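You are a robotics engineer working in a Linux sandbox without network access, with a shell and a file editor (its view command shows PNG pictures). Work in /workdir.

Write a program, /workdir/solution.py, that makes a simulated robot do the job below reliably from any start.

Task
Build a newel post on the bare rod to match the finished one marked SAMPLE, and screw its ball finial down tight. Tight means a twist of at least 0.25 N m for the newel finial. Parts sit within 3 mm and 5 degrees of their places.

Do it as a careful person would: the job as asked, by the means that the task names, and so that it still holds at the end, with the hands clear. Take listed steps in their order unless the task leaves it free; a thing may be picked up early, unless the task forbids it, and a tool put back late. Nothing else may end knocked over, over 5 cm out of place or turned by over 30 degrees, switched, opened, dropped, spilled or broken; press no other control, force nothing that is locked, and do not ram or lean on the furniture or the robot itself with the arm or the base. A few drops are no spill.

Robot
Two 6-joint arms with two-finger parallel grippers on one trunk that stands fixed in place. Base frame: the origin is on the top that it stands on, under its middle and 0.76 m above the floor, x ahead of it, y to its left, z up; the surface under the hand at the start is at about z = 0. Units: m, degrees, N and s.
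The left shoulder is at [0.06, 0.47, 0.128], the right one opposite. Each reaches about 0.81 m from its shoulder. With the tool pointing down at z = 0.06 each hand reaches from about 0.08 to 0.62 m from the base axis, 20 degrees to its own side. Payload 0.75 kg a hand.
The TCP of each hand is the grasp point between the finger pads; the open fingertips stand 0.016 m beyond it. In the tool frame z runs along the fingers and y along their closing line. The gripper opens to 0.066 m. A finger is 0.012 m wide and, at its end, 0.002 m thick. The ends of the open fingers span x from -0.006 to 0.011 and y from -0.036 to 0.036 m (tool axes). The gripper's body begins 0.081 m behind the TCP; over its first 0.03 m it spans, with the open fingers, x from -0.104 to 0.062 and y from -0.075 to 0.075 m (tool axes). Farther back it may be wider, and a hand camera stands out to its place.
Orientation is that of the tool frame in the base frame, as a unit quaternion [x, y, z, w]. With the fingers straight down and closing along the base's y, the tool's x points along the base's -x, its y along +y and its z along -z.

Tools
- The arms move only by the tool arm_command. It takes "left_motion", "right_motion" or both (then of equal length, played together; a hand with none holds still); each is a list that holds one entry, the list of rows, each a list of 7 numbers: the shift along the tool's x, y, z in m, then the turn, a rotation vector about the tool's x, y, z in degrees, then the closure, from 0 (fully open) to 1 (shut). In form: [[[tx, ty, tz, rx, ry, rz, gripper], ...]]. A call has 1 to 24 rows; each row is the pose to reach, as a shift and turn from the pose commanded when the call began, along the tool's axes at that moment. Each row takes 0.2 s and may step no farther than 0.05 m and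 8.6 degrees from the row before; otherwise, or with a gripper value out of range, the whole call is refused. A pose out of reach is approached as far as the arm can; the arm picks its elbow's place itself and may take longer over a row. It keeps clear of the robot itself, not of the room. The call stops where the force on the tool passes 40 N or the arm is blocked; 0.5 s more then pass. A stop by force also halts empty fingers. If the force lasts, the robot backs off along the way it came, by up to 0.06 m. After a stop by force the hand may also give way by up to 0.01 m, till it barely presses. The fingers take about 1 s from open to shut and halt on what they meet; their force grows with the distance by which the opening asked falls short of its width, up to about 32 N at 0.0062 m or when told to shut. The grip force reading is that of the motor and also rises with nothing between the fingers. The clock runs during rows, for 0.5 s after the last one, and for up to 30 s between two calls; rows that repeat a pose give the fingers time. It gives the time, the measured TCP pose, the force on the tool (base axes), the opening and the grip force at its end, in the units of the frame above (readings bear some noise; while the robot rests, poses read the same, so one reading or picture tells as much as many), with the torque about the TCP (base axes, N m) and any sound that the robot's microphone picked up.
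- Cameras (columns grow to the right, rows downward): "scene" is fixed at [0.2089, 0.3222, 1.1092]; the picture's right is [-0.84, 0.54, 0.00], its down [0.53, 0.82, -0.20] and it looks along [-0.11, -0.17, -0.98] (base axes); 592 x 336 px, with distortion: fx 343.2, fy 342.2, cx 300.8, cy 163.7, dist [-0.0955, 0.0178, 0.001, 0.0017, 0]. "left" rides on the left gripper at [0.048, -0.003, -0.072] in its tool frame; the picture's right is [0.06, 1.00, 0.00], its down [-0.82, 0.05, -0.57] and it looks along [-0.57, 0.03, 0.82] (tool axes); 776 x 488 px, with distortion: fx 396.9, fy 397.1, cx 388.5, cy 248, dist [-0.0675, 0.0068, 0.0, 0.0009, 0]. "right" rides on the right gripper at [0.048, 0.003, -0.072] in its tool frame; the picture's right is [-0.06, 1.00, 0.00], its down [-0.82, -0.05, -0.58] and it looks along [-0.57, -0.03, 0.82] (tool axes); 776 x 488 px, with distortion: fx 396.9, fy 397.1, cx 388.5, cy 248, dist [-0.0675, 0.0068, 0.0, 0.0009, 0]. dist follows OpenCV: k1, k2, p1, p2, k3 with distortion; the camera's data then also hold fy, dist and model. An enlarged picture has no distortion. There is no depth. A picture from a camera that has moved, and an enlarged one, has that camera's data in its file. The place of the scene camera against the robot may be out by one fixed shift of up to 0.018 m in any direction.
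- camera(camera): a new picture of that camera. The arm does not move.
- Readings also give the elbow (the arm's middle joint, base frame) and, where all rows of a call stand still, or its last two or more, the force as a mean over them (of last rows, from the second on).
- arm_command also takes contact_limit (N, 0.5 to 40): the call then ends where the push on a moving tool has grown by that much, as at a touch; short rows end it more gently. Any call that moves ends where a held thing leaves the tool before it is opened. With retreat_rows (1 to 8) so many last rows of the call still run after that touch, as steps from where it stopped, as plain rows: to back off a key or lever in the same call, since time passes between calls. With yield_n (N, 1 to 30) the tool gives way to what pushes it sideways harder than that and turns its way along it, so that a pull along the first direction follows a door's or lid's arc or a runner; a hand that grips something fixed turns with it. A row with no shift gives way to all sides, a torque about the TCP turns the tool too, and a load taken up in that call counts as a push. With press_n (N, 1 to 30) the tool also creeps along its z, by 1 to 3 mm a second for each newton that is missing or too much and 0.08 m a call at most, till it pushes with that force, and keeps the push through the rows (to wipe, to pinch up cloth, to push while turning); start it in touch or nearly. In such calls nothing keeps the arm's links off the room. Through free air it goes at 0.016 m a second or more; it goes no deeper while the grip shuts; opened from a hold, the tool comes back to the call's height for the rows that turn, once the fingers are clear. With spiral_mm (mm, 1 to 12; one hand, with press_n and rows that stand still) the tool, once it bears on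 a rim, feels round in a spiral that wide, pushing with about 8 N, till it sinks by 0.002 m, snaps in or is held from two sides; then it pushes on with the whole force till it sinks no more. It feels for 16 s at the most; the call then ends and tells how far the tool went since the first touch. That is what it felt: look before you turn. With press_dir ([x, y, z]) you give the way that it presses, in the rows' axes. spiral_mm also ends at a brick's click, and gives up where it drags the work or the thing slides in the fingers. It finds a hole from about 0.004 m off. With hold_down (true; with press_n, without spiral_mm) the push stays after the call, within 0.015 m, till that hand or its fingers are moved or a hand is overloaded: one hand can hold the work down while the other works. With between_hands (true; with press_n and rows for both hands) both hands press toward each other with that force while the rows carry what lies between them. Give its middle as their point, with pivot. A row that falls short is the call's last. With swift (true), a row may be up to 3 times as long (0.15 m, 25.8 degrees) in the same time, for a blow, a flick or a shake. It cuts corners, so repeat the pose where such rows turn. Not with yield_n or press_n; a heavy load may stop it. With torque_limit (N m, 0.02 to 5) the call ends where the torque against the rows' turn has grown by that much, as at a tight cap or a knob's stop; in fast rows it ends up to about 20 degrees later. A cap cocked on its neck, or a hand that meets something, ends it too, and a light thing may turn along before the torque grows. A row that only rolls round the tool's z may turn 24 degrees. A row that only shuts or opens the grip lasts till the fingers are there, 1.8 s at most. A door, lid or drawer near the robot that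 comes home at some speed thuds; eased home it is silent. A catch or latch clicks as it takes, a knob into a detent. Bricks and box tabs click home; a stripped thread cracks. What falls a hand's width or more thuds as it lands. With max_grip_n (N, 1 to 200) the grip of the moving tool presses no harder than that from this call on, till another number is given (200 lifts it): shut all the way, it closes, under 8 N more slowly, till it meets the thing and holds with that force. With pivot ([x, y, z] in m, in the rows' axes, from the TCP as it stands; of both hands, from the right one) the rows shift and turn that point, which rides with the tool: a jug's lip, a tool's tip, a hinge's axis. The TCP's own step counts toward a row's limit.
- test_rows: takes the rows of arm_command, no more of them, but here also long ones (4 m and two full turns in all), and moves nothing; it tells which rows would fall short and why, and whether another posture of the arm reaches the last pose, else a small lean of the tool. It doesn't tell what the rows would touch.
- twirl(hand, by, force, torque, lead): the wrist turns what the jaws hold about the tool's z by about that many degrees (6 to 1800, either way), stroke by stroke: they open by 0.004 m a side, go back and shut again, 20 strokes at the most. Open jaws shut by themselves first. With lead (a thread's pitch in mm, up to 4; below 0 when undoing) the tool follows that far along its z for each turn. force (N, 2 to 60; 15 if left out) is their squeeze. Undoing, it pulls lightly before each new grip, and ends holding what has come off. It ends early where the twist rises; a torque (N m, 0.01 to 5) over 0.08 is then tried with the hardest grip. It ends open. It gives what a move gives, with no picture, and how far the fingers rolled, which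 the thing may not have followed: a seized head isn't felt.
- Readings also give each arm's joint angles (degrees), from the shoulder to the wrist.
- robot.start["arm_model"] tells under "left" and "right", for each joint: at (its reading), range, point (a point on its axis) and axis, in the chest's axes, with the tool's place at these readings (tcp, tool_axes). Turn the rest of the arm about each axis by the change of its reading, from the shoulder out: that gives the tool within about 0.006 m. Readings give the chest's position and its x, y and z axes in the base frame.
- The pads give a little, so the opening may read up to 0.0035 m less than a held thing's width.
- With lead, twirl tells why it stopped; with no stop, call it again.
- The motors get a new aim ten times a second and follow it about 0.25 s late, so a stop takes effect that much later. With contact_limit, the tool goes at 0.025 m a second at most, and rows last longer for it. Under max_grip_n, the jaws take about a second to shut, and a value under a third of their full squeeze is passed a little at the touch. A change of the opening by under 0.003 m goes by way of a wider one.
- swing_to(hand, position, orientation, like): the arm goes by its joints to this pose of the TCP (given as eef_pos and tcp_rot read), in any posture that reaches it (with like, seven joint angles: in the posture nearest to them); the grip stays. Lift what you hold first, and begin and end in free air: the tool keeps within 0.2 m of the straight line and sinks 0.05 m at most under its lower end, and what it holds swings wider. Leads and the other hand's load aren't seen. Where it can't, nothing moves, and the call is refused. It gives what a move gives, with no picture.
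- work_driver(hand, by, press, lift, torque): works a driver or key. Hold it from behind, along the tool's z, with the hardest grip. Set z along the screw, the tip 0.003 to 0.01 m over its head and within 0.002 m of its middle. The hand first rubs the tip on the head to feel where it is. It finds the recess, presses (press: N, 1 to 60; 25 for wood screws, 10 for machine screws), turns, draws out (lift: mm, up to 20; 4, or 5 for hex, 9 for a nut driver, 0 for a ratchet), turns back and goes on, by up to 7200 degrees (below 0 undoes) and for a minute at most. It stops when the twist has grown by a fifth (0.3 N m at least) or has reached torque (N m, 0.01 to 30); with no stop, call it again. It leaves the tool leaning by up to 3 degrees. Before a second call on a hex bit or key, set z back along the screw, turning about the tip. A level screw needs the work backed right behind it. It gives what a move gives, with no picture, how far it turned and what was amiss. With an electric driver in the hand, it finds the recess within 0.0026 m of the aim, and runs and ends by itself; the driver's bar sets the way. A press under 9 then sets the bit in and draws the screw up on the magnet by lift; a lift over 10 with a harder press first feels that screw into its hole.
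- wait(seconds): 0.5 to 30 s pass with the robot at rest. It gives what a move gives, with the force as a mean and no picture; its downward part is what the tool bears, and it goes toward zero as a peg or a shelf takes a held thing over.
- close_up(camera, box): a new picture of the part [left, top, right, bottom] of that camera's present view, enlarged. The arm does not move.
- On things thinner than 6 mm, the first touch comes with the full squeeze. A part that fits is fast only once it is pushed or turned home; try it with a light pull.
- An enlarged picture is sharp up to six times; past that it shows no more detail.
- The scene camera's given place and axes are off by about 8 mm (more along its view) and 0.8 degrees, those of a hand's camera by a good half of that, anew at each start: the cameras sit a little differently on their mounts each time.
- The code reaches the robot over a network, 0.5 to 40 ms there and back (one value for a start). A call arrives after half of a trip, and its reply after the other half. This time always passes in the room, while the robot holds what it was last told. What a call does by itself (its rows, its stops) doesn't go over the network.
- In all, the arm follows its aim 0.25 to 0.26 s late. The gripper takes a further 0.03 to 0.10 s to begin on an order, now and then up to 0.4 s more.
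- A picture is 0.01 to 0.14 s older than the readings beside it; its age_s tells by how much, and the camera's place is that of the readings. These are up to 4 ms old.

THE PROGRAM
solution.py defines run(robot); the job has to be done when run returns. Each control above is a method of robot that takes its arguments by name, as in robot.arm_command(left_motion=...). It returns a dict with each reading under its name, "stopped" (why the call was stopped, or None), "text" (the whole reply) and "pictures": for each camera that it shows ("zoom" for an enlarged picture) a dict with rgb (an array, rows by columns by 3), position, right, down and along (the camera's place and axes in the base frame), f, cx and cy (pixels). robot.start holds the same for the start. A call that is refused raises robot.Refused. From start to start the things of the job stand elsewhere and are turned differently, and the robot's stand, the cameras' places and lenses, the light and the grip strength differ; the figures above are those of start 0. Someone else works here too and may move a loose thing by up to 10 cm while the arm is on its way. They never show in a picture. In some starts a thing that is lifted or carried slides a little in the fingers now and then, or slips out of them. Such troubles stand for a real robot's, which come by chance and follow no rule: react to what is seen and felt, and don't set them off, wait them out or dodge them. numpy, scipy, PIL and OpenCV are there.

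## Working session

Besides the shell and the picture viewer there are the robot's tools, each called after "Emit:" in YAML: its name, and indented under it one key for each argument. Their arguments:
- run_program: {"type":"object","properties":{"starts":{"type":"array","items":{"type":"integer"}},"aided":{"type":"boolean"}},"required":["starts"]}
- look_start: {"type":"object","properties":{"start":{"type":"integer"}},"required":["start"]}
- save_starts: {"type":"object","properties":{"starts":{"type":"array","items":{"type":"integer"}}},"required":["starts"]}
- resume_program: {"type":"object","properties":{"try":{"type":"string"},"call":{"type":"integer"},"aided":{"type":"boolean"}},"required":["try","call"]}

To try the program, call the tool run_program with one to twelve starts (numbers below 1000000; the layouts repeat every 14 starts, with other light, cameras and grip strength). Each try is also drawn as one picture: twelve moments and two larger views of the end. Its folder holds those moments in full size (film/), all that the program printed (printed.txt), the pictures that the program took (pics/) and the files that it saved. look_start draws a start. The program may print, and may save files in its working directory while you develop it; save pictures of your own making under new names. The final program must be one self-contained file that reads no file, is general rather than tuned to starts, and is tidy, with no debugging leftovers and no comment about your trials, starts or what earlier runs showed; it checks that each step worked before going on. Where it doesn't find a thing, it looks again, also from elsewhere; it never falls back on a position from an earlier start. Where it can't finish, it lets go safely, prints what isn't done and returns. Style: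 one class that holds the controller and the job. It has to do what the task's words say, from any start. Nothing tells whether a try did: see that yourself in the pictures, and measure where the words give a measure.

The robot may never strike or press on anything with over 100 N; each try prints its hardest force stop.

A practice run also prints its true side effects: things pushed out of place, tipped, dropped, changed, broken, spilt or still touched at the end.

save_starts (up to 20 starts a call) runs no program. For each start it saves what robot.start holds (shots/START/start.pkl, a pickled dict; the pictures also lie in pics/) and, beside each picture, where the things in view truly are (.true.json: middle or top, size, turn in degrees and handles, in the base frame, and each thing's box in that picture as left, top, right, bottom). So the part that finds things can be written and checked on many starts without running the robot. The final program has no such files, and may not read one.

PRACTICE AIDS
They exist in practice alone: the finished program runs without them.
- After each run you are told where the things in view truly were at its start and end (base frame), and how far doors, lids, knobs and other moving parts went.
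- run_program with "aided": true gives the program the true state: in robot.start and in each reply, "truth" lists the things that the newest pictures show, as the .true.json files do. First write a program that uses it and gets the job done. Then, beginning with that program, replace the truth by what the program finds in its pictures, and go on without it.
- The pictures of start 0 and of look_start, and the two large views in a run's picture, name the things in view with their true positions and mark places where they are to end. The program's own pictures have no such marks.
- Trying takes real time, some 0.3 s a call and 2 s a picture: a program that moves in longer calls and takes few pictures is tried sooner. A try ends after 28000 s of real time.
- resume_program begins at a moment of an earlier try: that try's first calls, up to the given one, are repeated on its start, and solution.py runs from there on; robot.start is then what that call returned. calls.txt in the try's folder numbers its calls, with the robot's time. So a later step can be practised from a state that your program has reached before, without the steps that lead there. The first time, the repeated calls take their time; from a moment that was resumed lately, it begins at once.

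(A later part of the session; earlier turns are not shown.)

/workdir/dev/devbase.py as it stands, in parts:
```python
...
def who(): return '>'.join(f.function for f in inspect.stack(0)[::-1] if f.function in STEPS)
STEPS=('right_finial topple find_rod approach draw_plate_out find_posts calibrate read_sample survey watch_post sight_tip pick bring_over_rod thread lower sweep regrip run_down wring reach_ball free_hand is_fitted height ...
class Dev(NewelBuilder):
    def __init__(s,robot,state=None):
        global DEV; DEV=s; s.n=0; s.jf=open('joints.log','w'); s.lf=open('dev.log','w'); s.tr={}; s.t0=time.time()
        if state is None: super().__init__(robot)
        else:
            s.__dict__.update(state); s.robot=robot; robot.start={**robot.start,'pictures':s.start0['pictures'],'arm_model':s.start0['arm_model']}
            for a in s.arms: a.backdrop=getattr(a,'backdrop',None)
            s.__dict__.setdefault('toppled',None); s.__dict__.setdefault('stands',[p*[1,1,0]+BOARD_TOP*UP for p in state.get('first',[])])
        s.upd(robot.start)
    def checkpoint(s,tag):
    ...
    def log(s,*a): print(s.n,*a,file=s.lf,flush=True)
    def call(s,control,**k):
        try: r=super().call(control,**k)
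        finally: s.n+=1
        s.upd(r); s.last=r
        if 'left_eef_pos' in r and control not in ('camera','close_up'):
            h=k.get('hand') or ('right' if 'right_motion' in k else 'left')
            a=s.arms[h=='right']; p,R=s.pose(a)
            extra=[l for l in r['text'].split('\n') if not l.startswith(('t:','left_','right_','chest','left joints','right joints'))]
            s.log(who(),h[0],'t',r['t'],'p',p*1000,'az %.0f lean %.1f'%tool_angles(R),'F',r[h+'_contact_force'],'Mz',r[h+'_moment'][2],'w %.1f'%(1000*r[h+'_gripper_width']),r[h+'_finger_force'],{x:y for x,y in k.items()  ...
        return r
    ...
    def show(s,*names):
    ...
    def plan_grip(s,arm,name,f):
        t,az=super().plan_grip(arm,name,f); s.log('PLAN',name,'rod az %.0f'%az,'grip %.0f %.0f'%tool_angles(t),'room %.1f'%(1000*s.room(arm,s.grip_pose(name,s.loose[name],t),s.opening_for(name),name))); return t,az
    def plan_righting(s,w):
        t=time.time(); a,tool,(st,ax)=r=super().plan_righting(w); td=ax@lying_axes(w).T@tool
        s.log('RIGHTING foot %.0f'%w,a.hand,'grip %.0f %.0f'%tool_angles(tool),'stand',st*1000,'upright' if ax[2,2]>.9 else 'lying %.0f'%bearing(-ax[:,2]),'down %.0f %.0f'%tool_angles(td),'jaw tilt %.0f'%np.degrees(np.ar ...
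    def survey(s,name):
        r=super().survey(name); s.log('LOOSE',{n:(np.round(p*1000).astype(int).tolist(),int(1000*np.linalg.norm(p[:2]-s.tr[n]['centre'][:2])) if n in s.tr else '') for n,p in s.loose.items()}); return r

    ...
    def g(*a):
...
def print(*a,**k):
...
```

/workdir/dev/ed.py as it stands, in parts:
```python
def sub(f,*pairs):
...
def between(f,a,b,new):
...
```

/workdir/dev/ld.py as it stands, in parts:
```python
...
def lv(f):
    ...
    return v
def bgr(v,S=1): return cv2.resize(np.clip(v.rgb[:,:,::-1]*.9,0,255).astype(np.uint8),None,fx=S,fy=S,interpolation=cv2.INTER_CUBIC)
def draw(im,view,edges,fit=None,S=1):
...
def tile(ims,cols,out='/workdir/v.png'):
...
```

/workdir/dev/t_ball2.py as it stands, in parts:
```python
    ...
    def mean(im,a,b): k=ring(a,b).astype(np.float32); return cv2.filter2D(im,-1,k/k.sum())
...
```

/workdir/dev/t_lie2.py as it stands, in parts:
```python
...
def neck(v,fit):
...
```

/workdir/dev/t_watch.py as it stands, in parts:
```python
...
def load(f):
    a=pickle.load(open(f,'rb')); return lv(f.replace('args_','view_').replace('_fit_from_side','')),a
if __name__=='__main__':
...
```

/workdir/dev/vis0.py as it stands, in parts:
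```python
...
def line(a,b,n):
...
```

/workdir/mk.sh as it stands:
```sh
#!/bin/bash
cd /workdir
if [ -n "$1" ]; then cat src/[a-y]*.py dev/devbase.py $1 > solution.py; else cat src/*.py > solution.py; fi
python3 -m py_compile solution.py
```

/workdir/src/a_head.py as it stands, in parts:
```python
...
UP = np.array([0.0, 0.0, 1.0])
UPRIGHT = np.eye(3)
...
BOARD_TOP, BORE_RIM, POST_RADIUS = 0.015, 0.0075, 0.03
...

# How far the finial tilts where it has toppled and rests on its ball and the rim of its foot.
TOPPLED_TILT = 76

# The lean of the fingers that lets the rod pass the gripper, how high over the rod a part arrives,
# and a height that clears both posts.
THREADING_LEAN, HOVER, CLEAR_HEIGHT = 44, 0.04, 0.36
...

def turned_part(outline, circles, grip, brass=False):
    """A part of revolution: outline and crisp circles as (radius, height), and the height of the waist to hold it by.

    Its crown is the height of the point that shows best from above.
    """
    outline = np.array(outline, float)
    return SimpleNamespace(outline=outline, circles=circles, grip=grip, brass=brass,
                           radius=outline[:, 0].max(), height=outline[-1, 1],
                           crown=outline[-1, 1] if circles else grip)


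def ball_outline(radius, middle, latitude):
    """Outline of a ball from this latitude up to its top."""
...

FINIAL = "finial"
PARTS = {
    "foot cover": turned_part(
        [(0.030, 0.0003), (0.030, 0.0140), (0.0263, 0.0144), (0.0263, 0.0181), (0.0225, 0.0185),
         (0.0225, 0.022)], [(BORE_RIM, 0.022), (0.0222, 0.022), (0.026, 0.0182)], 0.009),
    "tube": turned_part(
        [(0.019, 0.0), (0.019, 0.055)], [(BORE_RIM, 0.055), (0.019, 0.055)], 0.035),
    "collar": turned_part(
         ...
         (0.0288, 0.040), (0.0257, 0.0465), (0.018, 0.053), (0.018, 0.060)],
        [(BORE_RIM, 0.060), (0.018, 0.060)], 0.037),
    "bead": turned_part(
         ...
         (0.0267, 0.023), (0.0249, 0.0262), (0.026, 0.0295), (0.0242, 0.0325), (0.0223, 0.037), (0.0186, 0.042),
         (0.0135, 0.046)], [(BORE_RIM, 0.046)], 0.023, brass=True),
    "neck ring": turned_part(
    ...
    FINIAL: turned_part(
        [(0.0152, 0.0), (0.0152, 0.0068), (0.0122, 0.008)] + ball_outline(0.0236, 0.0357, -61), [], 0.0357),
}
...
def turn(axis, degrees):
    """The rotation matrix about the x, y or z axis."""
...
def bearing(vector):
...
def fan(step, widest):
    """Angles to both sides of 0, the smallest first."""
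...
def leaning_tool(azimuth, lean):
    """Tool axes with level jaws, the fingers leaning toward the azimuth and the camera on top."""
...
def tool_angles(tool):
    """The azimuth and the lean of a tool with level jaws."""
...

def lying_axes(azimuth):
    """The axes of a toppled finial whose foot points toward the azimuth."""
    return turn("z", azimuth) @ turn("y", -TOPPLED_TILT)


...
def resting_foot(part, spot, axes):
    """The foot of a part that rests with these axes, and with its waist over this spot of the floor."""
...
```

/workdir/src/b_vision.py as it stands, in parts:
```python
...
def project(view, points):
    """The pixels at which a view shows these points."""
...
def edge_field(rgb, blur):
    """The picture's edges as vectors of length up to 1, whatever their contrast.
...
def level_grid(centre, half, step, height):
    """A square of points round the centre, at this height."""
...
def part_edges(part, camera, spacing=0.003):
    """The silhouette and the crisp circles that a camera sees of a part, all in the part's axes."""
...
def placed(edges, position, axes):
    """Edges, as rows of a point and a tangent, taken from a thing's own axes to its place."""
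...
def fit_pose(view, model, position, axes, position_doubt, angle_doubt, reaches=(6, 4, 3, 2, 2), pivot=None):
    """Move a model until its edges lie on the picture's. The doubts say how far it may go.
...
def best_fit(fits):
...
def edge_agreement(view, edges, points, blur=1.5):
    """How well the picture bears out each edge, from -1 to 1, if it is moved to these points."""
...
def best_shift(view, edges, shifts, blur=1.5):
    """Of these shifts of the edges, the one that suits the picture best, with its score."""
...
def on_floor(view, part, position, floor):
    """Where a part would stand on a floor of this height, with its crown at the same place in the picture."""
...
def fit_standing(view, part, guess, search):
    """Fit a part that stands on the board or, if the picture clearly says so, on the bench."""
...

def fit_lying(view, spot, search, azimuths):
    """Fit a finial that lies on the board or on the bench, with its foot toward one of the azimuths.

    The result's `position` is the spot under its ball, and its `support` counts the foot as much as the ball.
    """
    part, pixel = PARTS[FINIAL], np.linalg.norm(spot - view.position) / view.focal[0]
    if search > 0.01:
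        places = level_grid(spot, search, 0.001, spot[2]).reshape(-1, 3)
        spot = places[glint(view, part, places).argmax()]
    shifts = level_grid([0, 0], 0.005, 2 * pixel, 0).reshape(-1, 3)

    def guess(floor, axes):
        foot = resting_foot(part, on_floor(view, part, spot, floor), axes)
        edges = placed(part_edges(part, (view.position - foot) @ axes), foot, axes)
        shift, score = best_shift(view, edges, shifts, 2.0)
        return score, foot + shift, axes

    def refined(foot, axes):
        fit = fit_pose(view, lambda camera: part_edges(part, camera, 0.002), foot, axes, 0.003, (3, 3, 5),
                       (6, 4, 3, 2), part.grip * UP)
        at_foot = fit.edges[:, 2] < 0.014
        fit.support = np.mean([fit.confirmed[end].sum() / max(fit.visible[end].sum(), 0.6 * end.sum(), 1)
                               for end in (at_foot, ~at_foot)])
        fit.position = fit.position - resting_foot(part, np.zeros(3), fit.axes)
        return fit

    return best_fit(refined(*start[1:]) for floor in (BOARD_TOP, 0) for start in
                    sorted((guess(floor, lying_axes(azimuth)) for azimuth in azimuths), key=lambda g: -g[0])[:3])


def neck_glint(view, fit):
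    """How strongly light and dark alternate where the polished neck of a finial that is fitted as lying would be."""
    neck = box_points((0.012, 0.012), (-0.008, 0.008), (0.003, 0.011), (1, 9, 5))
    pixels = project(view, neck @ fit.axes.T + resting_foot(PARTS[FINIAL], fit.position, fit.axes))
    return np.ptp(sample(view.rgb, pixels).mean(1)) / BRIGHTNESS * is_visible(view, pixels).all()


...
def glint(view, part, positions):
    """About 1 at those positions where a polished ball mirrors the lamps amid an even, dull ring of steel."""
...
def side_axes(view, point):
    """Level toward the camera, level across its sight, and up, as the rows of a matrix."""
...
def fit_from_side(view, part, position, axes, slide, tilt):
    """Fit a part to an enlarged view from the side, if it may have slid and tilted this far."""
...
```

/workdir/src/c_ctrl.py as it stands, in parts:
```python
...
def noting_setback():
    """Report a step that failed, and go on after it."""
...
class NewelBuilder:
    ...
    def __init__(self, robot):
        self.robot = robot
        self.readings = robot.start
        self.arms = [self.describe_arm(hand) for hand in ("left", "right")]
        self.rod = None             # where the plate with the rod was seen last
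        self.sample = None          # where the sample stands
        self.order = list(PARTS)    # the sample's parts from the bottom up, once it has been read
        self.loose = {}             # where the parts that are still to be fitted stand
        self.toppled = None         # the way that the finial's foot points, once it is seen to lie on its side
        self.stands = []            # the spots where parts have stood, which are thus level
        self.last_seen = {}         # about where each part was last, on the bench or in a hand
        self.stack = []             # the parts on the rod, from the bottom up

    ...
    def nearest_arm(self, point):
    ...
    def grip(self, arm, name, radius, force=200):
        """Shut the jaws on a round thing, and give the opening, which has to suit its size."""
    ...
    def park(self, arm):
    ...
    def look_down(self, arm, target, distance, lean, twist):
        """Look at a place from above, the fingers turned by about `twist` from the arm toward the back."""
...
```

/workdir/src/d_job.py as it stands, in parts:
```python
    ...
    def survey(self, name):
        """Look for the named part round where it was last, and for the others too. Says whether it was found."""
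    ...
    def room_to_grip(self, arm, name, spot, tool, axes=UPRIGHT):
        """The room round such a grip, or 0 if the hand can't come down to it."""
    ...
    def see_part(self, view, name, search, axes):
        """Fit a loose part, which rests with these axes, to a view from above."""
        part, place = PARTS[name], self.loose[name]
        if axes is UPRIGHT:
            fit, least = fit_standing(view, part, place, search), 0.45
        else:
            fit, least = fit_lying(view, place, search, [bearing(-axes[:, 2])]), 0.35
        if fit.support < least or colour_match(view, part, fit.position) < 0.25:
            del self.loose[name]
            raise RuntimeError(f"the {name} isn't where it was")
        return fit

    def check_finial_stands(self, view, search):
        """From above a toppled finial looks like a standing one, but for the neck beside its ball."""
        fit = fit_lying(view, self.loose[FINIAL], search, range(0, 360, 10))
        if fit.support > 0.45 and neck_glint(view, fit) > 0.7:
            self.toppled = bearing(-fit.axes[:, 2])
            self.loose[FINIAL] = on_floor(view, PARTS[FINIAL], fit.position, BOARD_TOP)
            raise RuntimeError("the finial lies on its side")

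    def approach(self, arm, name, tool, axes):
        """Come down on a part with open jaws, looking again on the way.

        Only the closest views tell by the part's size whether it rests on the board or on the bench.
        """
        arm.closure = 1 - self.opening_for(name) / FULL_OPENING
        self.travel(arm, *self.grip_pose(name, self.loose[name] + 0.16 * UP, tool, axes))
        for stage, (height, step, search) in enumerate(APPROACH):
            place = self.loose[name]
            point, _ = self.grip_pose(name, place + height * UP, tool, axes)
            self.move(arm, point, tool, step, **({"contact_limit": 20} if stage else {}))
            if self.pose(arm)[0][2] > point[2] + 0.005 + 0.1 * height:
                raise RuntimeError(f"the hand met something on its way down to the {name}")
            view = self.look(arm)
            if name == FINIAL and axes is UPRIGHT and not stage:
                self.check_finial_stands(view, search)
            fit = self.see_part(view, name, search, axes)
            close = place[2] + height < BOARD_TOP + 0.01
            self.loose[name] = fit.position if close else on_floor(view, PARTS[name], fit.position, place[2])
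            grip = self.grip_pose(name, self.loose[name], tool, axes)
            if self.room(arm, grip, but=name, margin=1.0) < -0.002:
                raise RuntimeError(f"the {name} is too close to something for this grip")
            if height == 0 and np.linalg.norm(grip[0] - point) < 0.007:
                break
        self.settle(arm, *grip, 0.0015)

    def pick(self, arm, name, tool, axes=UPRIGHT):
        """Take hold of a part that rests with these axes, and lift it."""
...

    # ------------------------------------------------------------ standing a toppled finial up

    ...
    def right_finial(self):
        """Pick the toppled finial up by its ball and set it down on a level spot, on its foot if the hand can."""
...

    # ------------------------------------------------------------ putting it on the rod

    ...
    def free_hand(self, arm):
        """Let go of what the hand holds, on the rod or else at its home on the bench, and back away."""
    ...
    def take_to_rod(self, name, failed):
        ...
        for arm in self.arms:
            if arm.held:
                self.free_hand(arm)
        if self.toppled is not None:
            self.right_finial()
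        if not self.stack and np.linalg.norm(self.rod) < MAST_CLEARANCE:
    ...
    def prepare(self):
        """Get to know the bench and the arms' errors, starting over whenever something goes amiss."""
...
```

```bash
cd /workdir && ls runs/051_start1060 | grep -v "^args" | sed -n 60,140p | tr '\n' ' '; cat dev/ld.py; cat dev/e40.py; cat dev/t_lie2.py
```

```text
view_127_.pkl view_129_sight_tip.pkl view_132_pick-approach.pkl view_134_pick-approach.pkl view_136_pick-approach.pkl view_138_pick-approach.pkl view_142_pick.pkl view_146_bring_over_rod.pkl view_148_bring_over_rod-watch_held-watch_held.pkl view_149_bring_over_rod-watch_held-watch_held.pkl view_151_thread-watch_held-watch_held.pkl view_152_thread-watch_held-watch_held.pkl view_155_thread-watch_held-watch_held.pkl view_156_thread-watch_held-watch_held.pkl view_172_is_fitted-watch_post.pkl view_173_is_fitted-height_on_rod-height_on_rod.pkl view_175_survey-survey.pkl view_177_watch_post.pkl view_178_.pkl view_180_sight_tip.pkl view_184_pick-approach.pkl view_186_pick-approach.pkl view_188_pick-approach.pkl view_190_pick-approach.pkl view_193_pick.pkl view_197_bring_over_rod.pkl view_199_bring_over_rod-watch_held-watch_held.pkl view_200_bring_over_rod-watch_held-watch_held.pkl view_202_thread-watch_held-watch_held.pkl view_203_thread-watch_held-watch_held.pkl view_206_thread-watch_held-watch_held.pkl view_207_thread-watch_held-watch_held.pkl view_209_thread-watch_held-watch_held.pkl view_210_thread-watch_held-watch_held.pkl view_213_thread-watch_held-watch_held.pkl view_214_thread-watch_held-watch_held.pkl view_219_thread-watch_held-watch_held.pkl view_220_thread-watch_held-watch_held.pkl view_222_thread-watch_held-watch_held.pkl view_223_thread-watch_held-watch_held.pkl view_232_is_fitted-watch_post.pkl view_233_is_fitted-height_on_rod-height_on_rod.pkl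 view_235_survey-survey.pkl view_237_watch_post.pkl view_238_.pkl view_240_sight_tip.pkl view_243_pick-approach.pkl view_245_pick-approach.pkl view_247_pick-approach.pkl view_249_pick-approach.pkl view_252_pick.pkl view_257_survey-survey.pkl view_259_survey-survey.pkl view_261_survey-survey.pkl view_263_survey-survey.pkl view_265_survey-survey.pkl view_267_survey-survey.pkl view_269_survey-survey.pkl view_271_is_fitted-watch_post.pkl view_272_is_fitted-height_on_rod-height_on_rod.pkl view_274_is_fitted-watch_post.pkl view_275_is_fitted-height_on_rod-height_on_rod.pkl view_277_is_fitted-watch_post.pkl view_278_is_fitted-height_on_rod-height_on_rod.pkl view_280_survey-survey.pkl view_282_survey-survey.pkl view_284_survey-survey.pkl view_286_survey-survey.pkl view_288_survey-survey.pkl view_290_survey-survey.pkl view_292_survey-survey.pkl view_294_is_fitted-watch_post.pkl view_295_is_fitted-height_on_rod-height_on_rod.pkl view_297_is_fitted-watch_post.pkl view_298_is_fitted-height_on_rod-height_on_rod.pkl view_300_is_fitted-watch_post.pkl view_301_is_fitted-height_on_rod-height_on_rod.pkl view_303_survey-survey.pkl view_305_survey-survey.pkl view_307_survey-survey.pkl view_309_survey-survey.pkl import sys,glob,pickle
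exec(open('/workdir/src/a_head.py').read()+open('/workdir/src/b_vision.py').read())
np.set_printoptions(precision=1,suppress=True,linewidth=170)
def lv(f):
    d=pickle.load(open(f,'rb')); v=SimpleNamespace(**d)
    v.rgb=cv2.imdecode(d['png'],1).astype(np.float32)/0.6
    sm=cv2.GaussianBlur(v.rgb,(0,0),0.9); v.gradient=[cv2.Sobel(sm,-1,*o,ksize=3)/8 for o in ((1,0),(0,1))]
    v.fields={}; v.heeded=1; v.colours=true_colours(v,d.get('gains',np.ones(3,np.float32)))
    return v
def bgr(v,S=1): return cv2.resize(np.clip(v.rgb[:,:,::-1]*.9,0,255).astype(np.uint8),None,fx=S,fy=S,interpolation=cv2.INTER_CUBIC)
def draw(im,view,edges,fit=None,S=1):
    u=project(view,edges[:,:3])
    for i,a in enumerate(u):
        c=(0,255,0) if fit is None or len(fit.confirmed)!=len(u) or fit.confirmed[i] else ((0,0,255) if fit.visible[i] else (255,0,0))
        cv2.circle(im,(int((a[0]+.5)*S),int((a[1]+.5)*S)),1,c,-1)
def tile(ims,cols,out='/workdir/v.png'):
    H=max(i.shape[0] for i in ims);W=max(i.shape[1] for i in ims); R=-(-len(ims)//cols)
    M=np.zeros((R*H,cols*W,3),np.uint8)
    for k,i in enumerate(ims): M[k//cols*H:k//cols*H+i.shape[0],k%cols*W:k%cols*W+i.shape[1]]=i
    cv2.imwrite(out,M)
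class Picked(Exception): pass
class Top(Dev):
    testing=True
    def sight_for_threading(s,*a):
        if not s.testing: super().sight_for_threading(*a)
    def bring_over_rod(s,*a):
        if s.testing: raise Picked
        super().bring_over_rod(*a)
    def topple(s,rng,region):
        arm=next(a for a in s.arms if a.held); (x0,x1),(y0,y1)=region
        for _ in range(200):
            spot=np.array([rng.uniform(x0,x1),rng.uniform(y0,y1),BOARD_TOP if region is BOARD else 0]); h=rng.uniform(0,360)
            if (region is not BOARD and level_distance(spot,np.array([.085,.21]))<.17) or level_distance(spot,s.rod)<.12 or np.hypot(*spot[:2])<.1 or level_distance(spot,s.sample)<.11: continue
            for h in h+np.arange(0,360,37):
                ways=[(s.room_to_grip(arm,FINIAL,spot,lying_axes(h)@turn('z',k)@arm.held.axes.T,lying_axes(h)),k) for k in range(0,360,10) if abs((lying_axes(h)@turn('z',k)@arm.held.axes.T)[2,1])<.45]
                if max(ways)[0]>.01: break
            else: continue
            break
        arm.held.home=(spot,lying_axes(h)@turn('z',max(ways)[1])); s.log('TOPPLE',spot*1000,'%.0f'%(h%360)); s.free_hand(arm)
        del s.loose[FINIAL]
def run(robot):
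    st=pickle.load(open(glob.glob('/workdir/runs/'+STATE+'*finial.pkl')[0],'rb'))
    first=pickle.load(open(sorted(glob.glob('/workdir/runs/'+STATE+'*tube.pkl'))[0],'rb')); st['first']=list(first['loose'].values())[:-1]
    d=Top(robot,st); rng=np.random.default_rng(SEED)
    try:
        for k,region in enumerate(REGIONS+[None]):
            try: d.put_on(FINIAL)
            except Picked: d.show(FINIAL)
            if region is None: break
            d.topple(rng,region); d.show(FINIAL)
            if k==len(REGIONS)-1 and FINISH: d.testing=False; print('twist',d.fit_finial()); break
    except Exception as e: print('CRASH',repr(e)); d.log(traceback.format_exc())
    d.show(FINIAL); print('real %.0f'%(time.time()-d.t0))
import glob
BOARD=((0.02,.18),(.13,.30)); FRONT=((.22,.36),(-.05,.3)); MID=((.0,.3),(-.15,.1))
STATE='046_start1124/state_'; SEED=3; REGIONS=[BOARD,MID,BOARD,MID,BOARD,MID,BOARD,BOARD]; FINISH=True
exec(open('/workdir/dev/ld.py').read())
from multiprocessing import Pool
def neck(v,fit):
    part=PARTS[FINIAL]; foot=resting_foot(part,fit.position,fit.axes)
    def patch(axes):
        o=resting_foot(part,fit.position,axes); up=unit(unit(v.position-o)+UP); up=unit(up-axes[:,2]*(up@axes[:,2])); side=np.cross(up,axes[:,2])
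        pts=np.array([o+h*axes[:,2]+.013*(np.cos(a)*up+np.sin(a)*side) for h in np.linspace(.003,.011,5) for a in np.radians(np.linspace(-40,40,9))])
        return np.ptp(sample(v.rgb,project(v,pts)).mean(1))/BRIGHTNESS
    return round(float(patch(fit.axes)),2)
def one(f):
    part,place,search=pickle.load(open(f,'rb'))
    if abs(part.height-PARTS[FINIAL].height)>1e-4 or part.circles or search<.02: return None
    v=lv(f.replace('args_','view_').replace('_fit_standing','')); part=PARTS[FINIAL]
    st=fit_standing(v,part,place,search)
    fit=fit_lying(v,place,search,range(0,360,10))
    return f[14:36],v.truth[FINIAL]['tilt'],round(float(st.support),2),round(float(fit.support),2),round(bearing(-fit.axes[:,2]))%360,round(fit.position[2]*1000),round(float(neck_glint(v,fit)),2),round(1000*level_distance(fit.position,np.array(v.truth[FINIAL]['centre'])))
fs=[f for r in sys.argv[1:] for f in sorted(glob.glob(f'/workdir/runs/{r}*/args_*fit_standing.pkl'))]
R=[r for r in Pool(2).map(one,fs,8) if r and r[-1]<50]
for r in R:
    if r[1]>30: print(*r)
N=[r for r in R if r[1]<=30]; print(len(N))
for key in (lambda r:r[2]/3-r[3],lambda r:-r[6]): print(); [print(*r) for r in sorted(N,key=key)[:5]]
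```

```bash
cd /workdir && mkdir -p dev/src_051 && cp src/*.py dev/src_051/ && cat src/*.py > dev/final_051.py && cat > dev/t_v.py <<'EOF'
exec(open('/workdir/dev/ld.py').read())
ims=[]
for n in (257,259,261,263,265,269):
    v=lv(f'/workdir/runs/051_start1060/view_{n}_survey-survey.pkl')
    u=project(v,np.array([.15,.229,.04])).astype(int); im=bgr(v)
    x=np.clip(u[0]-100,0,576); y=np.clip(u[1]-90,0,308)
    ims.append(cv2.resize(im[y:y+180,x:x+200],None,fx=2,fy=2,interpolation=cv2.INTER_CUBIC))
tile(ims,3)
EOF
python3 dev/t_v.py
```

```text
(no output)
```

View /workdir/v.png

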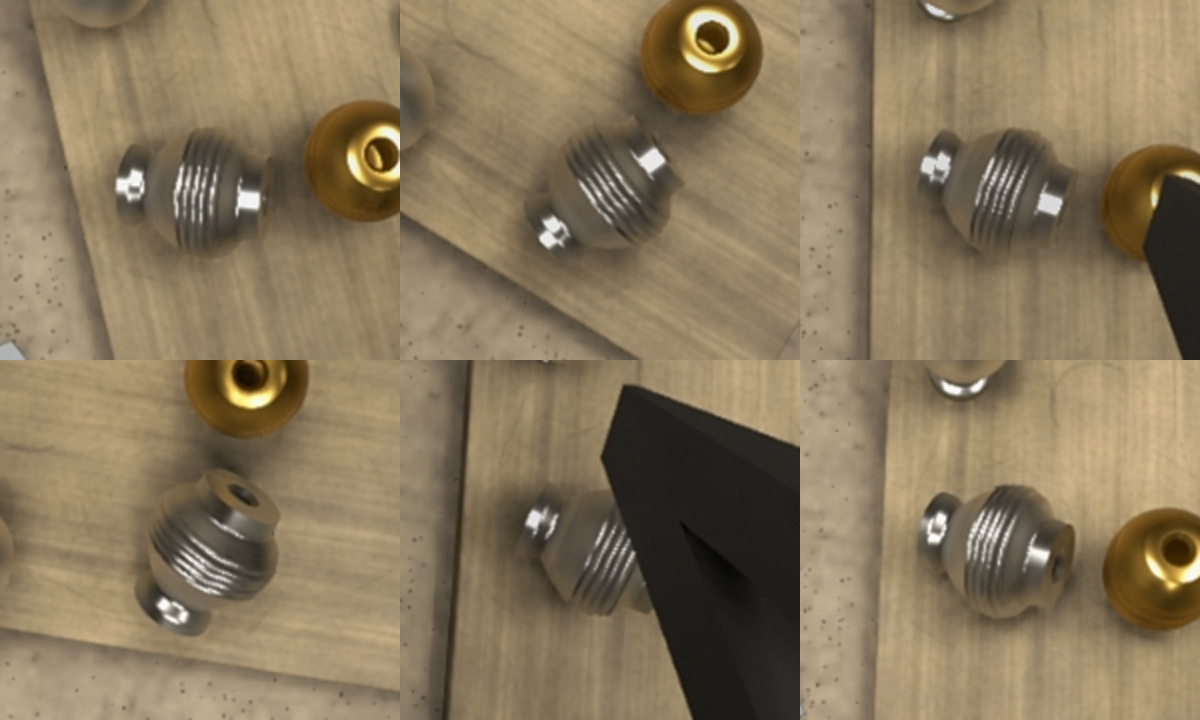

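```bash
cd /workdir && cat > dev/t_v.py <<'EOF'
exec(open('/workdir/dev/ld.py').read())
ims=[]
for f in sorted(glob.glob('/workdir/runs/051_start245/args_*height_on_rod_fit_from_side.pkl')):
    a=pickle.load(open(f,'rb')); name=[n for n,p in PARTS.items() if abs(p.height-a[0].height)<1e-4 and abs(p.radius-a[0].radius)<1e-4][0]
    if name not in('urn','bead','tube'): continue
    v=lv(f.replace('args_','view_').replace('_fit_from_side','')); fit=fit_from_side(v,*a); im=bgr(v); part=PARTS[name]
    t=side_axes(v,fit.position)[0]
    for h in range(0,61,5):
        r=np.interp(h/1000,part.outline[:,1],part.outline[:,0]); u=project(v,fit.position+h/1000*UP+r*t).astype(int)
        cv2.line(im,(u[0]-6,u[1]),(u[0]+6,u[1]),(0,0,255),1); cv2.putText(im,str(h),(u[0]+8,u[1]+4),0,.4,(0,255,0),1)
    c=project(v,fit.position+.03*UP).astype(int); y=max(c[1]-260,0); x=max(c[0]-220,0); ims.append(im[y:y+520,x:x+440])
tile(ims,3)
EOF
python3 dev/t_v.py; python3 - <<'EOF'
import re,glob,collections,numpy as np
S=collections.defaultdict(list)
for f in glob.glob('/workdir/runs/0[45]*/dev.log'):
    name=None; first=False
    for l in open(f):
        m=re.match(r'\d+ PLAN (.*) rod az',l)
        if m: name=m[1]; first=True
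        m=re.match(r'\d+ fit_standing \[.*\] ([\d.]+) col',l)
        if m and first: S[name].append(float(m[1])); first=False
for n,v in S.items(): print(n,len(v),sorted(v)[:10],np.median(v))
EOF
```

```text
foot cover 25 [0.74, 0.75, 0.76, 0.77, 0.8, 0.81, 0.82, 0.82, 0.83, 0.84] 0.84
tube 25 [0.86, 0.89, 0.91, 0.91, 0.92, 0.92, 0.92, 0.92, 0.93, 0.93] 0.93
collar 24 [0.76, 0.79, 0.79, 0.79, 0.8, 0.83, 0.85, 0.86, 0.87, 0.87] 0.87
urn 28 [0.92, 0.97, 0.97, 0.98, 0.98, 0.98, 0.98, 0.98, 0.98, 0.98] 0.995
bead 23 [0.9, 0.92, 0.92, 0.95, 0.95, 0.95, 0.95, 0.95, 0.95, 0.95] 0.95
neck ring 24 [0.72, 0.78, 0.81, 0.82, 0.83, 0.83, 0.83, 0.88, 0.88, 0.89] 0.89
finial 77 [0.37, 0.44, 0.46, 0.47, 0.48, 0.48, 0.5, 0.5, 0.51, 0.51] 0.77
```

View /workdir/v.png

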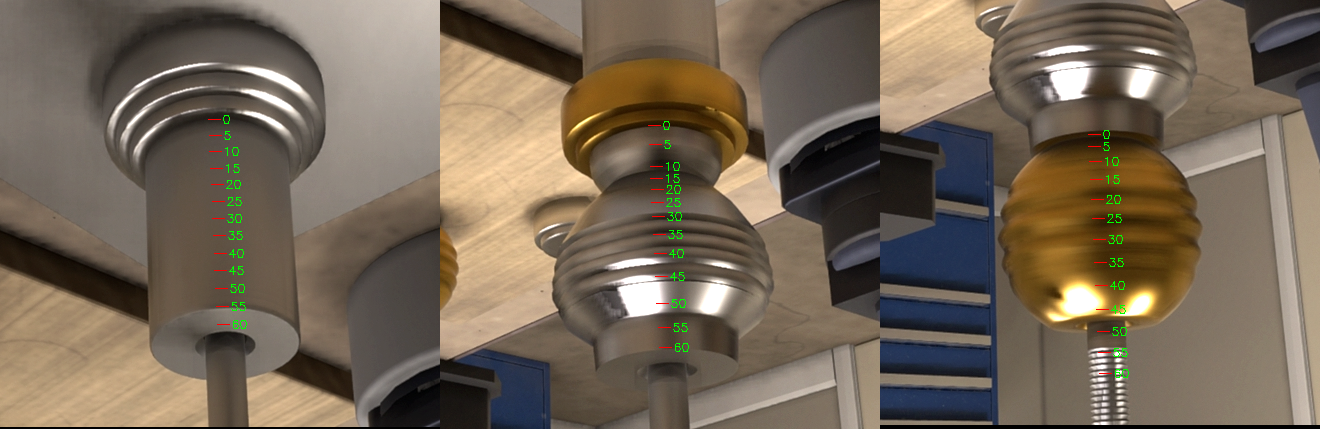

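```bash
cd /workdir && cat > /tmp/p2.py <<'EOF'
exec(open('/workdir/dev/ed.py').read())
sub(A, '''# How far the finial tilts where it has toppled and rests on its ball and the rim of its foot.
TOPPLED_TILT = 76

''', '')
sub(A, '''def turned_part(outline, circles, grip, brass=False):
    """A part of revolution: outline and crisp circles as (radius, height), and the height of the waist to hold it by.

    Its crown is the height of the point that shows best from above.
    """
    outline = np.array(outline, float)
    return SimpleNamespace(outline=outline, circles=circles, grip=grip, brass=brass,
                           radius=outline[:, 0].max(), height=outline[-1, 1],
                           crown=outline[-1, 1] if circles else grip)
''', '''def turned_part(outline, circles, grip, brass=False, topple=None, ribs=()):
    """A part of revolution: outline and crisp circles as (radius, height), and the height of the waist to hold it by.

    Its crown is the height of the point that shows best from above. A tall part can topple: it then
    rests at that tilt, and shows the ribs at those heights.
    """
    outline = np.array(outline, float)
    return SimpleNamespace(outline=outline, circles=circles, grip=grip, brass=brass, topple=topple, ribs=ribs,
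                           radius=outline[:, 0].max(), height=outline[-1, 1],
                           crown=outline[-1, 1] if circles else grip,
                           reversible=np.allclose(outline[:, 0], outline[::-1, 0]))
''')
sub(A, '''(0.019, 0.055)], 0.035),''', '''(0.019, 0.055)], 0.035, topple=90),''')
sub(A, '''(0.018, 0.060)], 0.037),''', '''(0.018, 0.060)], 0.037, topple=72, ribs=(0.011, 0.031, 0.037, 0.043, 0.053)),''')
sub(A, '''[(BORE_RIM, 0.046)], 0.023, brass=True),''', '''[(BORE_RIM, 0.046)], 0.023, brass=True, topple=90, ribs=(0.0198, 0.0262)),''')
sub(A, '''ball_outline(0.0236, 0.0357, -61), [], 0.0357),''', '''ball_outline(0.0236, 0.0357, -61), [], 0.0357,
        topple=76),''')
sub(A, '''def lying_axes(azimuth):
    """The axes of a toppled finial whose foot points toward the azimuth."""
    return turn("z", azimuth) @ turn("y", -TOPPLED_TILT)
''', '''def lying_axes(part, azimuth):
    """The axes of a toppled part whose foot points toward the azimuth."""
    return turn("z", azimuth) @ turn("y", -part.topple)
''')
between(B, 'def fit_lying(', 'def neck_glint(', '''def fit_lying(view, part, spot, search, azimuths):
    """Fit a part that lies on the board or on the bench, with its foot toward one of the azimuths.

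    The result's `position` is the spot under its waist, and its `support` counts the foot as much as the rest.
    """
    pixel = np.linalg.norm(spot - view.position) / view.focal[0]
    if search > 0.01 and not part.circles:
        places = level_grid(spot, search, 0.001, spot[2]).reshape(-1, 3)
        spot, search = places[glint(view, part, places).argmax()], 0.0
    ribs = [(np.interp(height, part.outline[:, 1], part.outline[:, 0]), height) for height in part.ribs]
    ribbed = turned_part(part.outline, part.circles + ribs, part.grip)

    def guess(floor, axes):
        foot = resting_foot(part, on_floor(view, part, spot, floor), axes)
        for half, blur in [(search, 3.0)] * (search > 0.01) + [(0.005, 2.0)]:
            edges = placed(part_edges(ribbed, (view.position - foot) @ axes), foot, axes)
            shift, score = best_shift(view, edges, level_grid([0, 0], half, blur * pixel, 0).reshape(-1, 3), blur)
            foot = foot + shift
        return score, foot, axes

    def refined(foot, axes):
        fit = fit_pose(view, lambda camera: part_edges(ribbed, camera, 0.002), foot, axes, 0.003, (3, 3, 5),
                       (6, 4, 3, 2), part.grip * UP)
        at_foot = fit.edges[:, 2] < 0.014
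        fit.support = np.mean([fit.confirmed[end].sum() / max(fit.visible[end].sum(), 0.6 * end.sum(), 1)
                               for end in (at_foot, ~at_foot)])
        fit.position = fit.position - resting_foot(part, np.zeros(3), fit.axes)
        return fit

    guesses = [sorted((guess(floor, lying_axes(part, azimuth)) for azimuth in azimuths), key=lambda g: -g[0])
               for floor in (BOARD_TOP, 0)]
    return best_fit(refined(foot, axes) for ranked in guesses for _, foot, axes in ranked[:3])


''')
EOF
cat dev/ed.py; python3 /tmp/p2.py; cat > dev/t_lie3.py <<'EOF'
exec(open('/workdir/dev/ld.py').read())
import time
from multiprocessing import Pool
def one(f):
    v=lv(f); part=PARTS['urn']; t=time.time()
    fit=fit_lying(v,part,np.array([.162,.218,.015]),.1,range(0,360,15)); t=time.time()-t
    im=bgr(v,2); draw(im,v,placed(fit.edges,resting_foot(part,fit.position,fit.axes),fit.axes),fit,2)
    u=(2*project(v,fit.position+.03*UP)).astype(int); x=np.clip(u[0]-150,0,1252); y=np.clip(u[1]-130,0,716)
    return f[-22:-18],fit.position*1000,round(fit.support,2),round(bearing(-fit.axes[:,2])),round(t,1),im[y:y+260,x:x+300]
R=Pool(2).map(one,sorted(glob.glob('/workdir/runs/051_start1060/view_*survey.pkl'))[-49:][:8])
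for r in R: print(*r[:-1])
tile([r[-1] for r in R],4)
EOF
python3 dev/t_lie3.py
```

```text
def sub(f,*pairs):
    f='/workdir/'+f; s=open(f).read()
    for a,b in zip(pairs[::2],pairs[1::2]):
        assert s.count(a)==1,(s.count(a),a)
        s=s.replace(a,b)
    open(f,'w').write(s)
def between(f,a,b,new):
    f='/workdir/'+f; s=open(f).read(); i=s.index(a); j=s.index(b,i+1) if b else len(s)
    open(f,'w').write(s[:i]+new+s[j:])
A,B,C,D='src/a_head.py','src/b_vision.py','src/c_ctrl.py','src/d_job.py'
_257 [ 72.6 231.4  -8.1] 0.51 -147 10.0
_259 [ 72.7 232.1  -6.3] 0.5 -177 9.4
_261 [175.9 135.6  11.5] 0.46 -139 9.5
_263 [ 76.5 232.   -7.3] 0.46 90 9.5
_265 [175.1 133.2  11.9] 0.5 -150 9.6
_267 [204.8 180.1  -0.8] 0.4 -1 9.4
_269 [ 73.3 227.2  -6.1] 0.45 -123 7.9
_280 [ 71.9 230.1  -9. ] 0.48 -147 8.7
```

View /workdir/v.png

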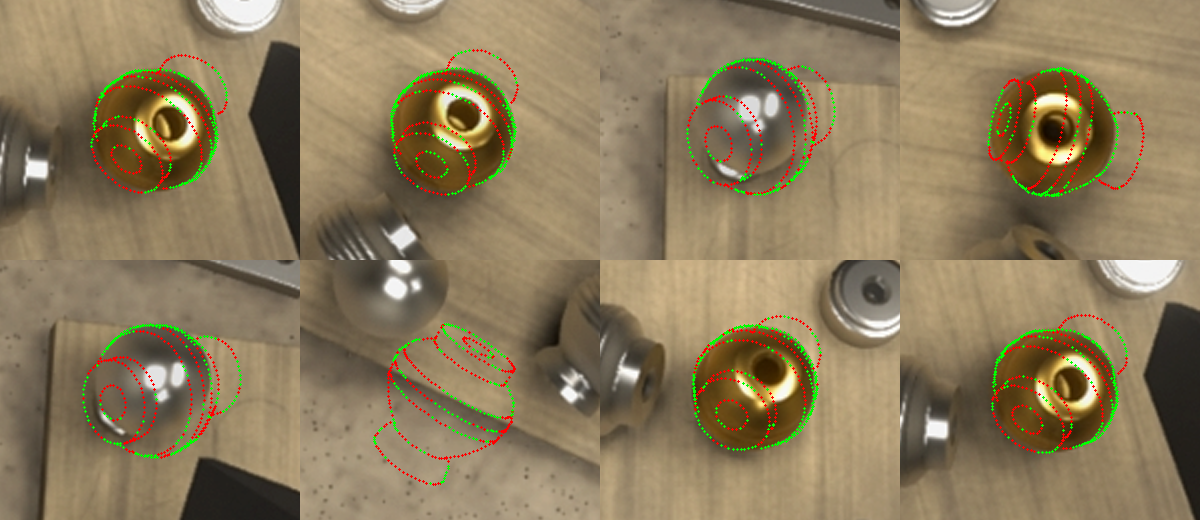

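```bash
cd /workdir && cat > dev/t_lie3.py <<'EOF'
exec(open('/workdir/dev/ld.py').read())
import time
from multiprocessing import Pool
def one(f):
    v=lv(f); part=PARTS['urn']; t=time.time()
    fit=fit_lying(v,part,np.array([.152,.232,.015]),.005,range(0,360,15)); t=time.time()-t
    E=placed(fit.edges,resting_foot(part,fit.position,fit.axes),fit.axes)
    im=bgr(v,3); draw(im,v,E,fit,3)
    u=(3*project(v,fit.position+.03*UP)).astype(int); x=np.clip(u[0]-150,0,2028); y=np.clip(u[1]-150,0,1164)
    return f[-22:-18],fit.position*1000,round(fit.support,2),round(bearing(-fit.axes[:,2])),round(t,1),[round(edge_agreement(v,E,E[:,:3],b).mean(),2) for b in (1.,1.5,2.,3.)],im[y:y+300,x:x+300]
R=Pool(2).map(one,sorted(glob.glob('/workdir/runs/051_start1060/view_*survey.pkl'))[-49:][:8])
for r in R: print(*r[:-1])
tile([r[-1] for r in R],4)
EOF
python3 dev/t_lie3.py
```

```text
_257 [155.  231.4  12.9] 0.42 163 0.8 [np.float64(0.14), np.float64(0.13), np.float64(0.14), np.float64(0.15)]
_259 [145.9 233.4   2.1] 0.43 26 0.8 [np.float64(0.1), np.float64(0.11), np.float64(0.12), np.float64(0.12)]
_261 [144.  231.7   0.8] 0.44 -168 0.6 [np.float64(0.18), np.float64(0.17), np.float64(0.18), np.float64(0.18)]
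_263 [147.4 234.   13.3] 0.72 -18 0.8 [np.float64(0.33), np.float64(0.28), np.float64(0.25), np.float64(0.2)]
_265 [151.  225.8  -2.5] 0.41 59 0.6 [np.float64(0.03), np.float64(0.06), np.float64(0.08), np.float64(0.09)]
_267 [144.4 238.7  -1.5] 0.41 85 0.8 [np.float64(0.1), np.float64(0.12), np.float64(0.14), np.float64(0.14)]
_269 [146.9 230.1   2.8] 0.48 -83 0.6 [np.float64(0.19), np.float64(0.19), np.float64(0.22), np.float64(0.23)]
_280 [146.8 230.8  17.5] 0.41 64 0.8 [np.float64(0.08), np.float64(0.12), np.float64(0.14), np.float64(0.16)]
```

View /workdir/v.png

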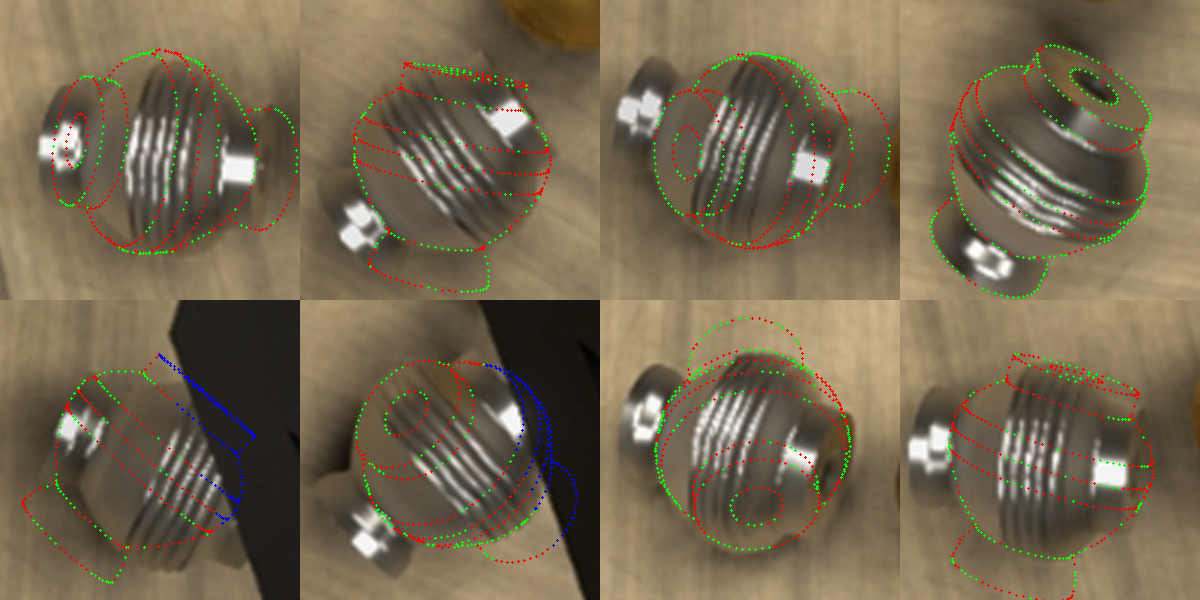

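```bash
cd /workdir && cat > dev/t_lie4.py <<'EOF'
exec(open('/workdir/dev/ld.py').read())
import time
from multiprocessing import Pool
def one(f):
    v=lv(f); part=PARTS['urn']; t=time.time(); spot=np.array([.162,.218,.015]); out=[]
    pixel=np.linalg.norm(spot-v.position)/v.focal[0]
    ribs=[(np.interp(h,part.outline[:,1],part.outline[:,0]),h) for h in (0.011,.030,.033,.036,.039,.042,.045,.053)]
    ribbed=turned_part(part.outline,part.circles+ribs,part.grip)
    base=edge_field(v.rgb,1.0)*(v.blind==0)[...,None]
    v.fields[9]=cv2.GaussianBlur(base,(0,0),1.5)
    g=level_grid([0,0],.1,3*pixel,0).reshape(-1,3); res=[]
    for az in range(0,360,15):
        axes=lying_axes(part,az); foot=resting_foot(part,spot,axes)
        E=placed(part_edges(ribbed,(v.position-foot)@axes,.004),foot,axes)
        sc=edge_agreement(v,E,E[:,:3]+g[:,None],9).mean(1); near=np.linalg.norm((spot+g-[.147,.234,0])[:,:2],axis=1)<.015
        res.append((az,sc[near].max(),sc[~near].max()))
    res=np.array(res); b=res[res[:,1].argmax()]
    opp=res[np.abs((res[:,0]+18)%360-180)<60][:,1].max()
    return f[-22:-18],'az %d true %.3f opposite %.3f elsewhere %.3f'%(b[0],b[1],opp,res[:,2].max()),round(time.time()-t,1),len(E)
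R=Pool(2).map(one,sorted(glob.glob('/workdir/runs/051_start1060/view_*survey.pkl'))[-49:][:8])
for r in R: print(*r)
EOF
python3 dev/t_lie4.py
```

```text
_257 az 345 true 0.121 opposite 0.097 elsewhere 0.136 4.7 260
_259 az 150 true 0.107 opposite 0.107 elsewhere 0.150 4.7 255
_261 az 345 true 0.119 opposite 0.116 elsewhere 0.152 4.4 260
_263 az 345 true 0.169 opposite 0.071 elsewhere 0.139 4.3 265
_265 az 180 true 0.109 opposite 0.109 elsewhere 0.162 3.5 229
_267 az 150 true 0.094 opposite 0.094 elsewhere 0.107 3.5 253
_269 az 345 true 0.135 opposite 0.120 elsewhere 0.185 3.4 258
_280 az 345 true 0.113 opposite 0.091 elsewhere 0.134 4.6 260
```

```bash
cd /workdir && python3 - <<'EOF'
import pickle
d=pickle.load(open('/workdir/runs/051_start1060/view_263_survey-survey.pkl','rb')); print(d['truth']['urn'])
EOF
cat > /tmp/p3.py <<'EOF'
exec(open('/workdir/dev/ed.py').read())
sub(C, '''        self.toppled = None         # the way that the finial's foot points, once it is seen to lie on its side
''', '''        self.toppled = {}           # the way that a part's foot points, once it is seen to lie on its side
''')
sub(D, '''fit_lying(view, place, search, [bearing(-axes[:, 2])]), 0.35''', '''fit_lying(view, part, place, search, [bearing(-axes[:, 2])]), 0.35''')
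between(D, '    def check_finial_stands(', '    def approach(', '''    def note_toppled(self, view, name, fit):
        """Give up on a part that turns out to lie on its side, until it has been stood up."""
        self.toppled[name] = bearing(-fit.axes[:, 2])
        self.loose[name] = self.last_seen[name] = on_floor(view, PARTS[name], fit.position, BOARD_TOP)
        raise RuntimeError(f"the {name} lies on its side")

    def check_stands(self, view, name, search):
        """From above a toppled part may look like a standing one. The finial differs only by its neck."""
        part, place = PARTS[name], self.loose[name]
        standing = 0.45 if name == FINIAL else fit_standing(view, part, place, search).support
        if standing < 0.8:
            fit = fit_lying(view, part, place, search, range(0, 360, 10))
            if fit.support > standing and (name != FINIAL or neck_glint(view, fit) > 0.7):
                self.note_toppled(view, name, fit)

''')
sub(D, '''            if name == FINIAL and axes is UPRIGHT and not stage:
                self.check_finial_stands(view, search)''', '''            if PARTS[name].topple and axes is UPRIGHT and not stage:
                self.check_stands(view, name, search)''')
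between(D, '    # ------------------------------------------------------------ standing a toppled', '    # ------------------------------------------------------------ putting it on', '''    # ------------------------------------------------------------ standing a toppled part up

    def plan_righting(self, name, foot_way):
        """The arm, the tool's and the part's axes for picking a toppled part up, and its stand and axes after that.

        If no grip lets a hand stand it up, it is laid down again with its foot toward a better side.
        """
        def room_at_stand(stand, spin):
            axes = turn("z", spin) @ (UPRIGHT if upright else lying)
            tools = [axes @ lying.T @ tool]
            if not upright:
                tools.append(leaning_tool(bearing(-axes[:, 2]), THREADING_LEAN))
            return min(self.room_to_grip(arm, name, stand, other, axes) for other in tools)

        part, grips = PARTS[name], []
        ways = [foot_way, foot_way + 180] if part.reversible else [foot_way]
        for arm, way, side, skew, lean in itertools.product(
                self.arms, ways, (0, 180), fan(10, 30 if name == FINIAL else 10), (THREADING_LEAN, 35, 25, 5)):
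            tool, lying = leaning_tool(way + side + skew, lean), lying_axes(part, way)
            room = self.room_to_grip(arm, name, self.loose[name], tool, lying)
            if room:
                grips.append((min(room, 0.014) + 0.00012 * (lean - abs(skew)), arm, tool, lying))
        grips.sort(key=lambda grip: -grip[0])
        for upright, (_, arm, tool, lying) in itertools.product((True, False), grips):
            stand, spin = max(itertools.product(self.stands, range(0, 360, 15)), key=lambda way: room_at_stand(*way))
            if room_at_stand(stand, spin) > 0.012:
                return arm, tool, lying, (stand, turn("z", spin) @ (UPRIGHT if upright else lying))
        raise RuntimeError(f"there is no room to take hold of the toppled {name}")

    def stand_up(self, name, foot_way):
        """Pick a toppled part up by its waist and set it down on a level spot, on its foot if the hand can."""
        for arm in self.arms:
            self.park(arm)
        arm, tool, lying, home = self.plan_righting(name, foot_way)
        try:
            self.pick(arm, name, tool, lying)
            arm.held.home = home
        finally:
            self.free_hand(arm)

''')
sub(D, '''        if self.toppled is not None:
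            self.right_finial()''', '''        if name in self.toppled:
            self.stand_up(name, self.toppled.pop(name))''')
f='dev/devbase.py'
sub(f, "STEPS=('right_finial topple", "STEPS=('stand_up find_toppled shots topple", "s.__dict__.setdefault('toppled',None)", "s.toppled={}")
between(f, '    def plan_righting(', '    def survey(', '''    def plan_righting(s,n,w):
        t=time.time(); a,tool,ly,(st,ax)=r=super().plan_righting(n,w); td=ax@ly.T@tool
        s.log('RIGHTING',n,'foot %.0f'%w,a.hand,'grip %.0f %.0f'%tool_angles(tool),'stand',st*1000,'upright' if ax[2,2]>.9 else 'lying %.0f'%bearing(-ax[:,2]),'down %.0f %.0f'%tool_angles(td),'jaw tilt %.0f'%np.degrees(np.arcsin(td[2,1])),'%.1fs'%(time.time()-t)); return r
''')
EOF
python3 /tmp/p3.py; cat > dev/e41.py <<'EOF'
class Top(Dev):
    known=None
    def topple(s,rng,name):
        arm=s.nearest_arm(s.loose[name]); part=PARTS[name]; tool,_=s.plan_grip(arm,name,[]); s.pick(arm,name,tool); own=arm.held.home[0]
        for i in range(200):
            spot=own*[1,1,0]+[*rng.uniform(-.02,.02,2),BOARD_TOP]; h=rng.uniform(0,360)
            for h in h+np.arange(0,360,37):
                T=lambda k:lying_axes(part,h)@turn('z',k)@arm.held.axes.T
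                ways=[(min(s.room_to_grip(arm,name,spot,T(k),lying_axes(part,h)),s.room_to_grip(arm,name,spot,leaning_tool(h,44),lying_axes(part,h))),k) for k in range(0,360,10) if abs(T(k)[2,1])<.3]
                if max(ways)[0]>.006: break
            else: continue
            break
        arm.held.home=(spot,lying_axes(part,h)@turn('z',max(ways)[1])); s.log('TOPPLE',name,spot*1000,'%.0f'%(h%360)); s.free_hand(arm)
        return spot,h
    def shots(s,name,spot):
        for k,(dist,lean,twist,off) in enumerate([(.38,40,35,(0,0)),(.38,40,80,(.04,.03)),(.26,40,35,(0,0)),(.26,40,80,(.01,.01)),(.2,40,35,(0,0)),(.2,40,80,(-.01,0))]):
            with noting_setback(): s.look_down(s.nearest_arm(spot),spot+[*off,0],dist,lean,twist); s.log('SHOT',name,k,s.vn)
    def see_part(s,view,name,search,axes):
        if axes is UPRIGHT: return super().see_part(view,name,search,axes)
        part=PARTS[name]; t=s.tr[name]; c=np.array(t['centre'])+s.bias; w=c+(part.grip-part.height/2)*axes[:,2]
        s.log('SHOT',name,'near',s.vn); return SimpleNamespace(position=np.array([*w[:2],BOARD_TOP]))
def run(robot):
    d=Top(robot); rng=np.random.default_rng(int(1e4*robot.start['left_eef_pos'][0]+1e5*robot.start['right_eef_pos'][2]))
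    try:
        d.prepare(); d.survey('tube'); d.checkpoint('ready')
        for name in ('tube','urn','bead'):
            with noting_setback():
                d.survey(name); spot,h=d.topple(rng,name); d.bias=np.r_[(d.stands[-1]-FIRST[name])[:2],0] if 0 else np.r_[np.median([p[:2]-d.tr[n]['centre'][:2] for n,p in d.loose.items() if n!=name],axis=0),0]*.6
                d.shots(name,spot); d.show(name)
                c=np.array(d.tr[name]['centre'])+d.bias; d.loose[name]=np.array([*c[:2],BOARD_TOP]); d.stand_up(name,h); d.show(name)
    except Exception as e: print('CRASH',repr(e)); d.log(traceback.format_exc())
    print('real %.0f'%(time.time()-d.t0))
EOF
./mk.sh dev/e41.py
```

```text
{'name': 'newel urn', 'centre': [0.15, 0.229, 0.042], 'size': [0.058, 0.058, 0.06], 'yaw': -88.0, 'tilt': 72, 'foot_top_z': [-0.007, 0.09]}
```

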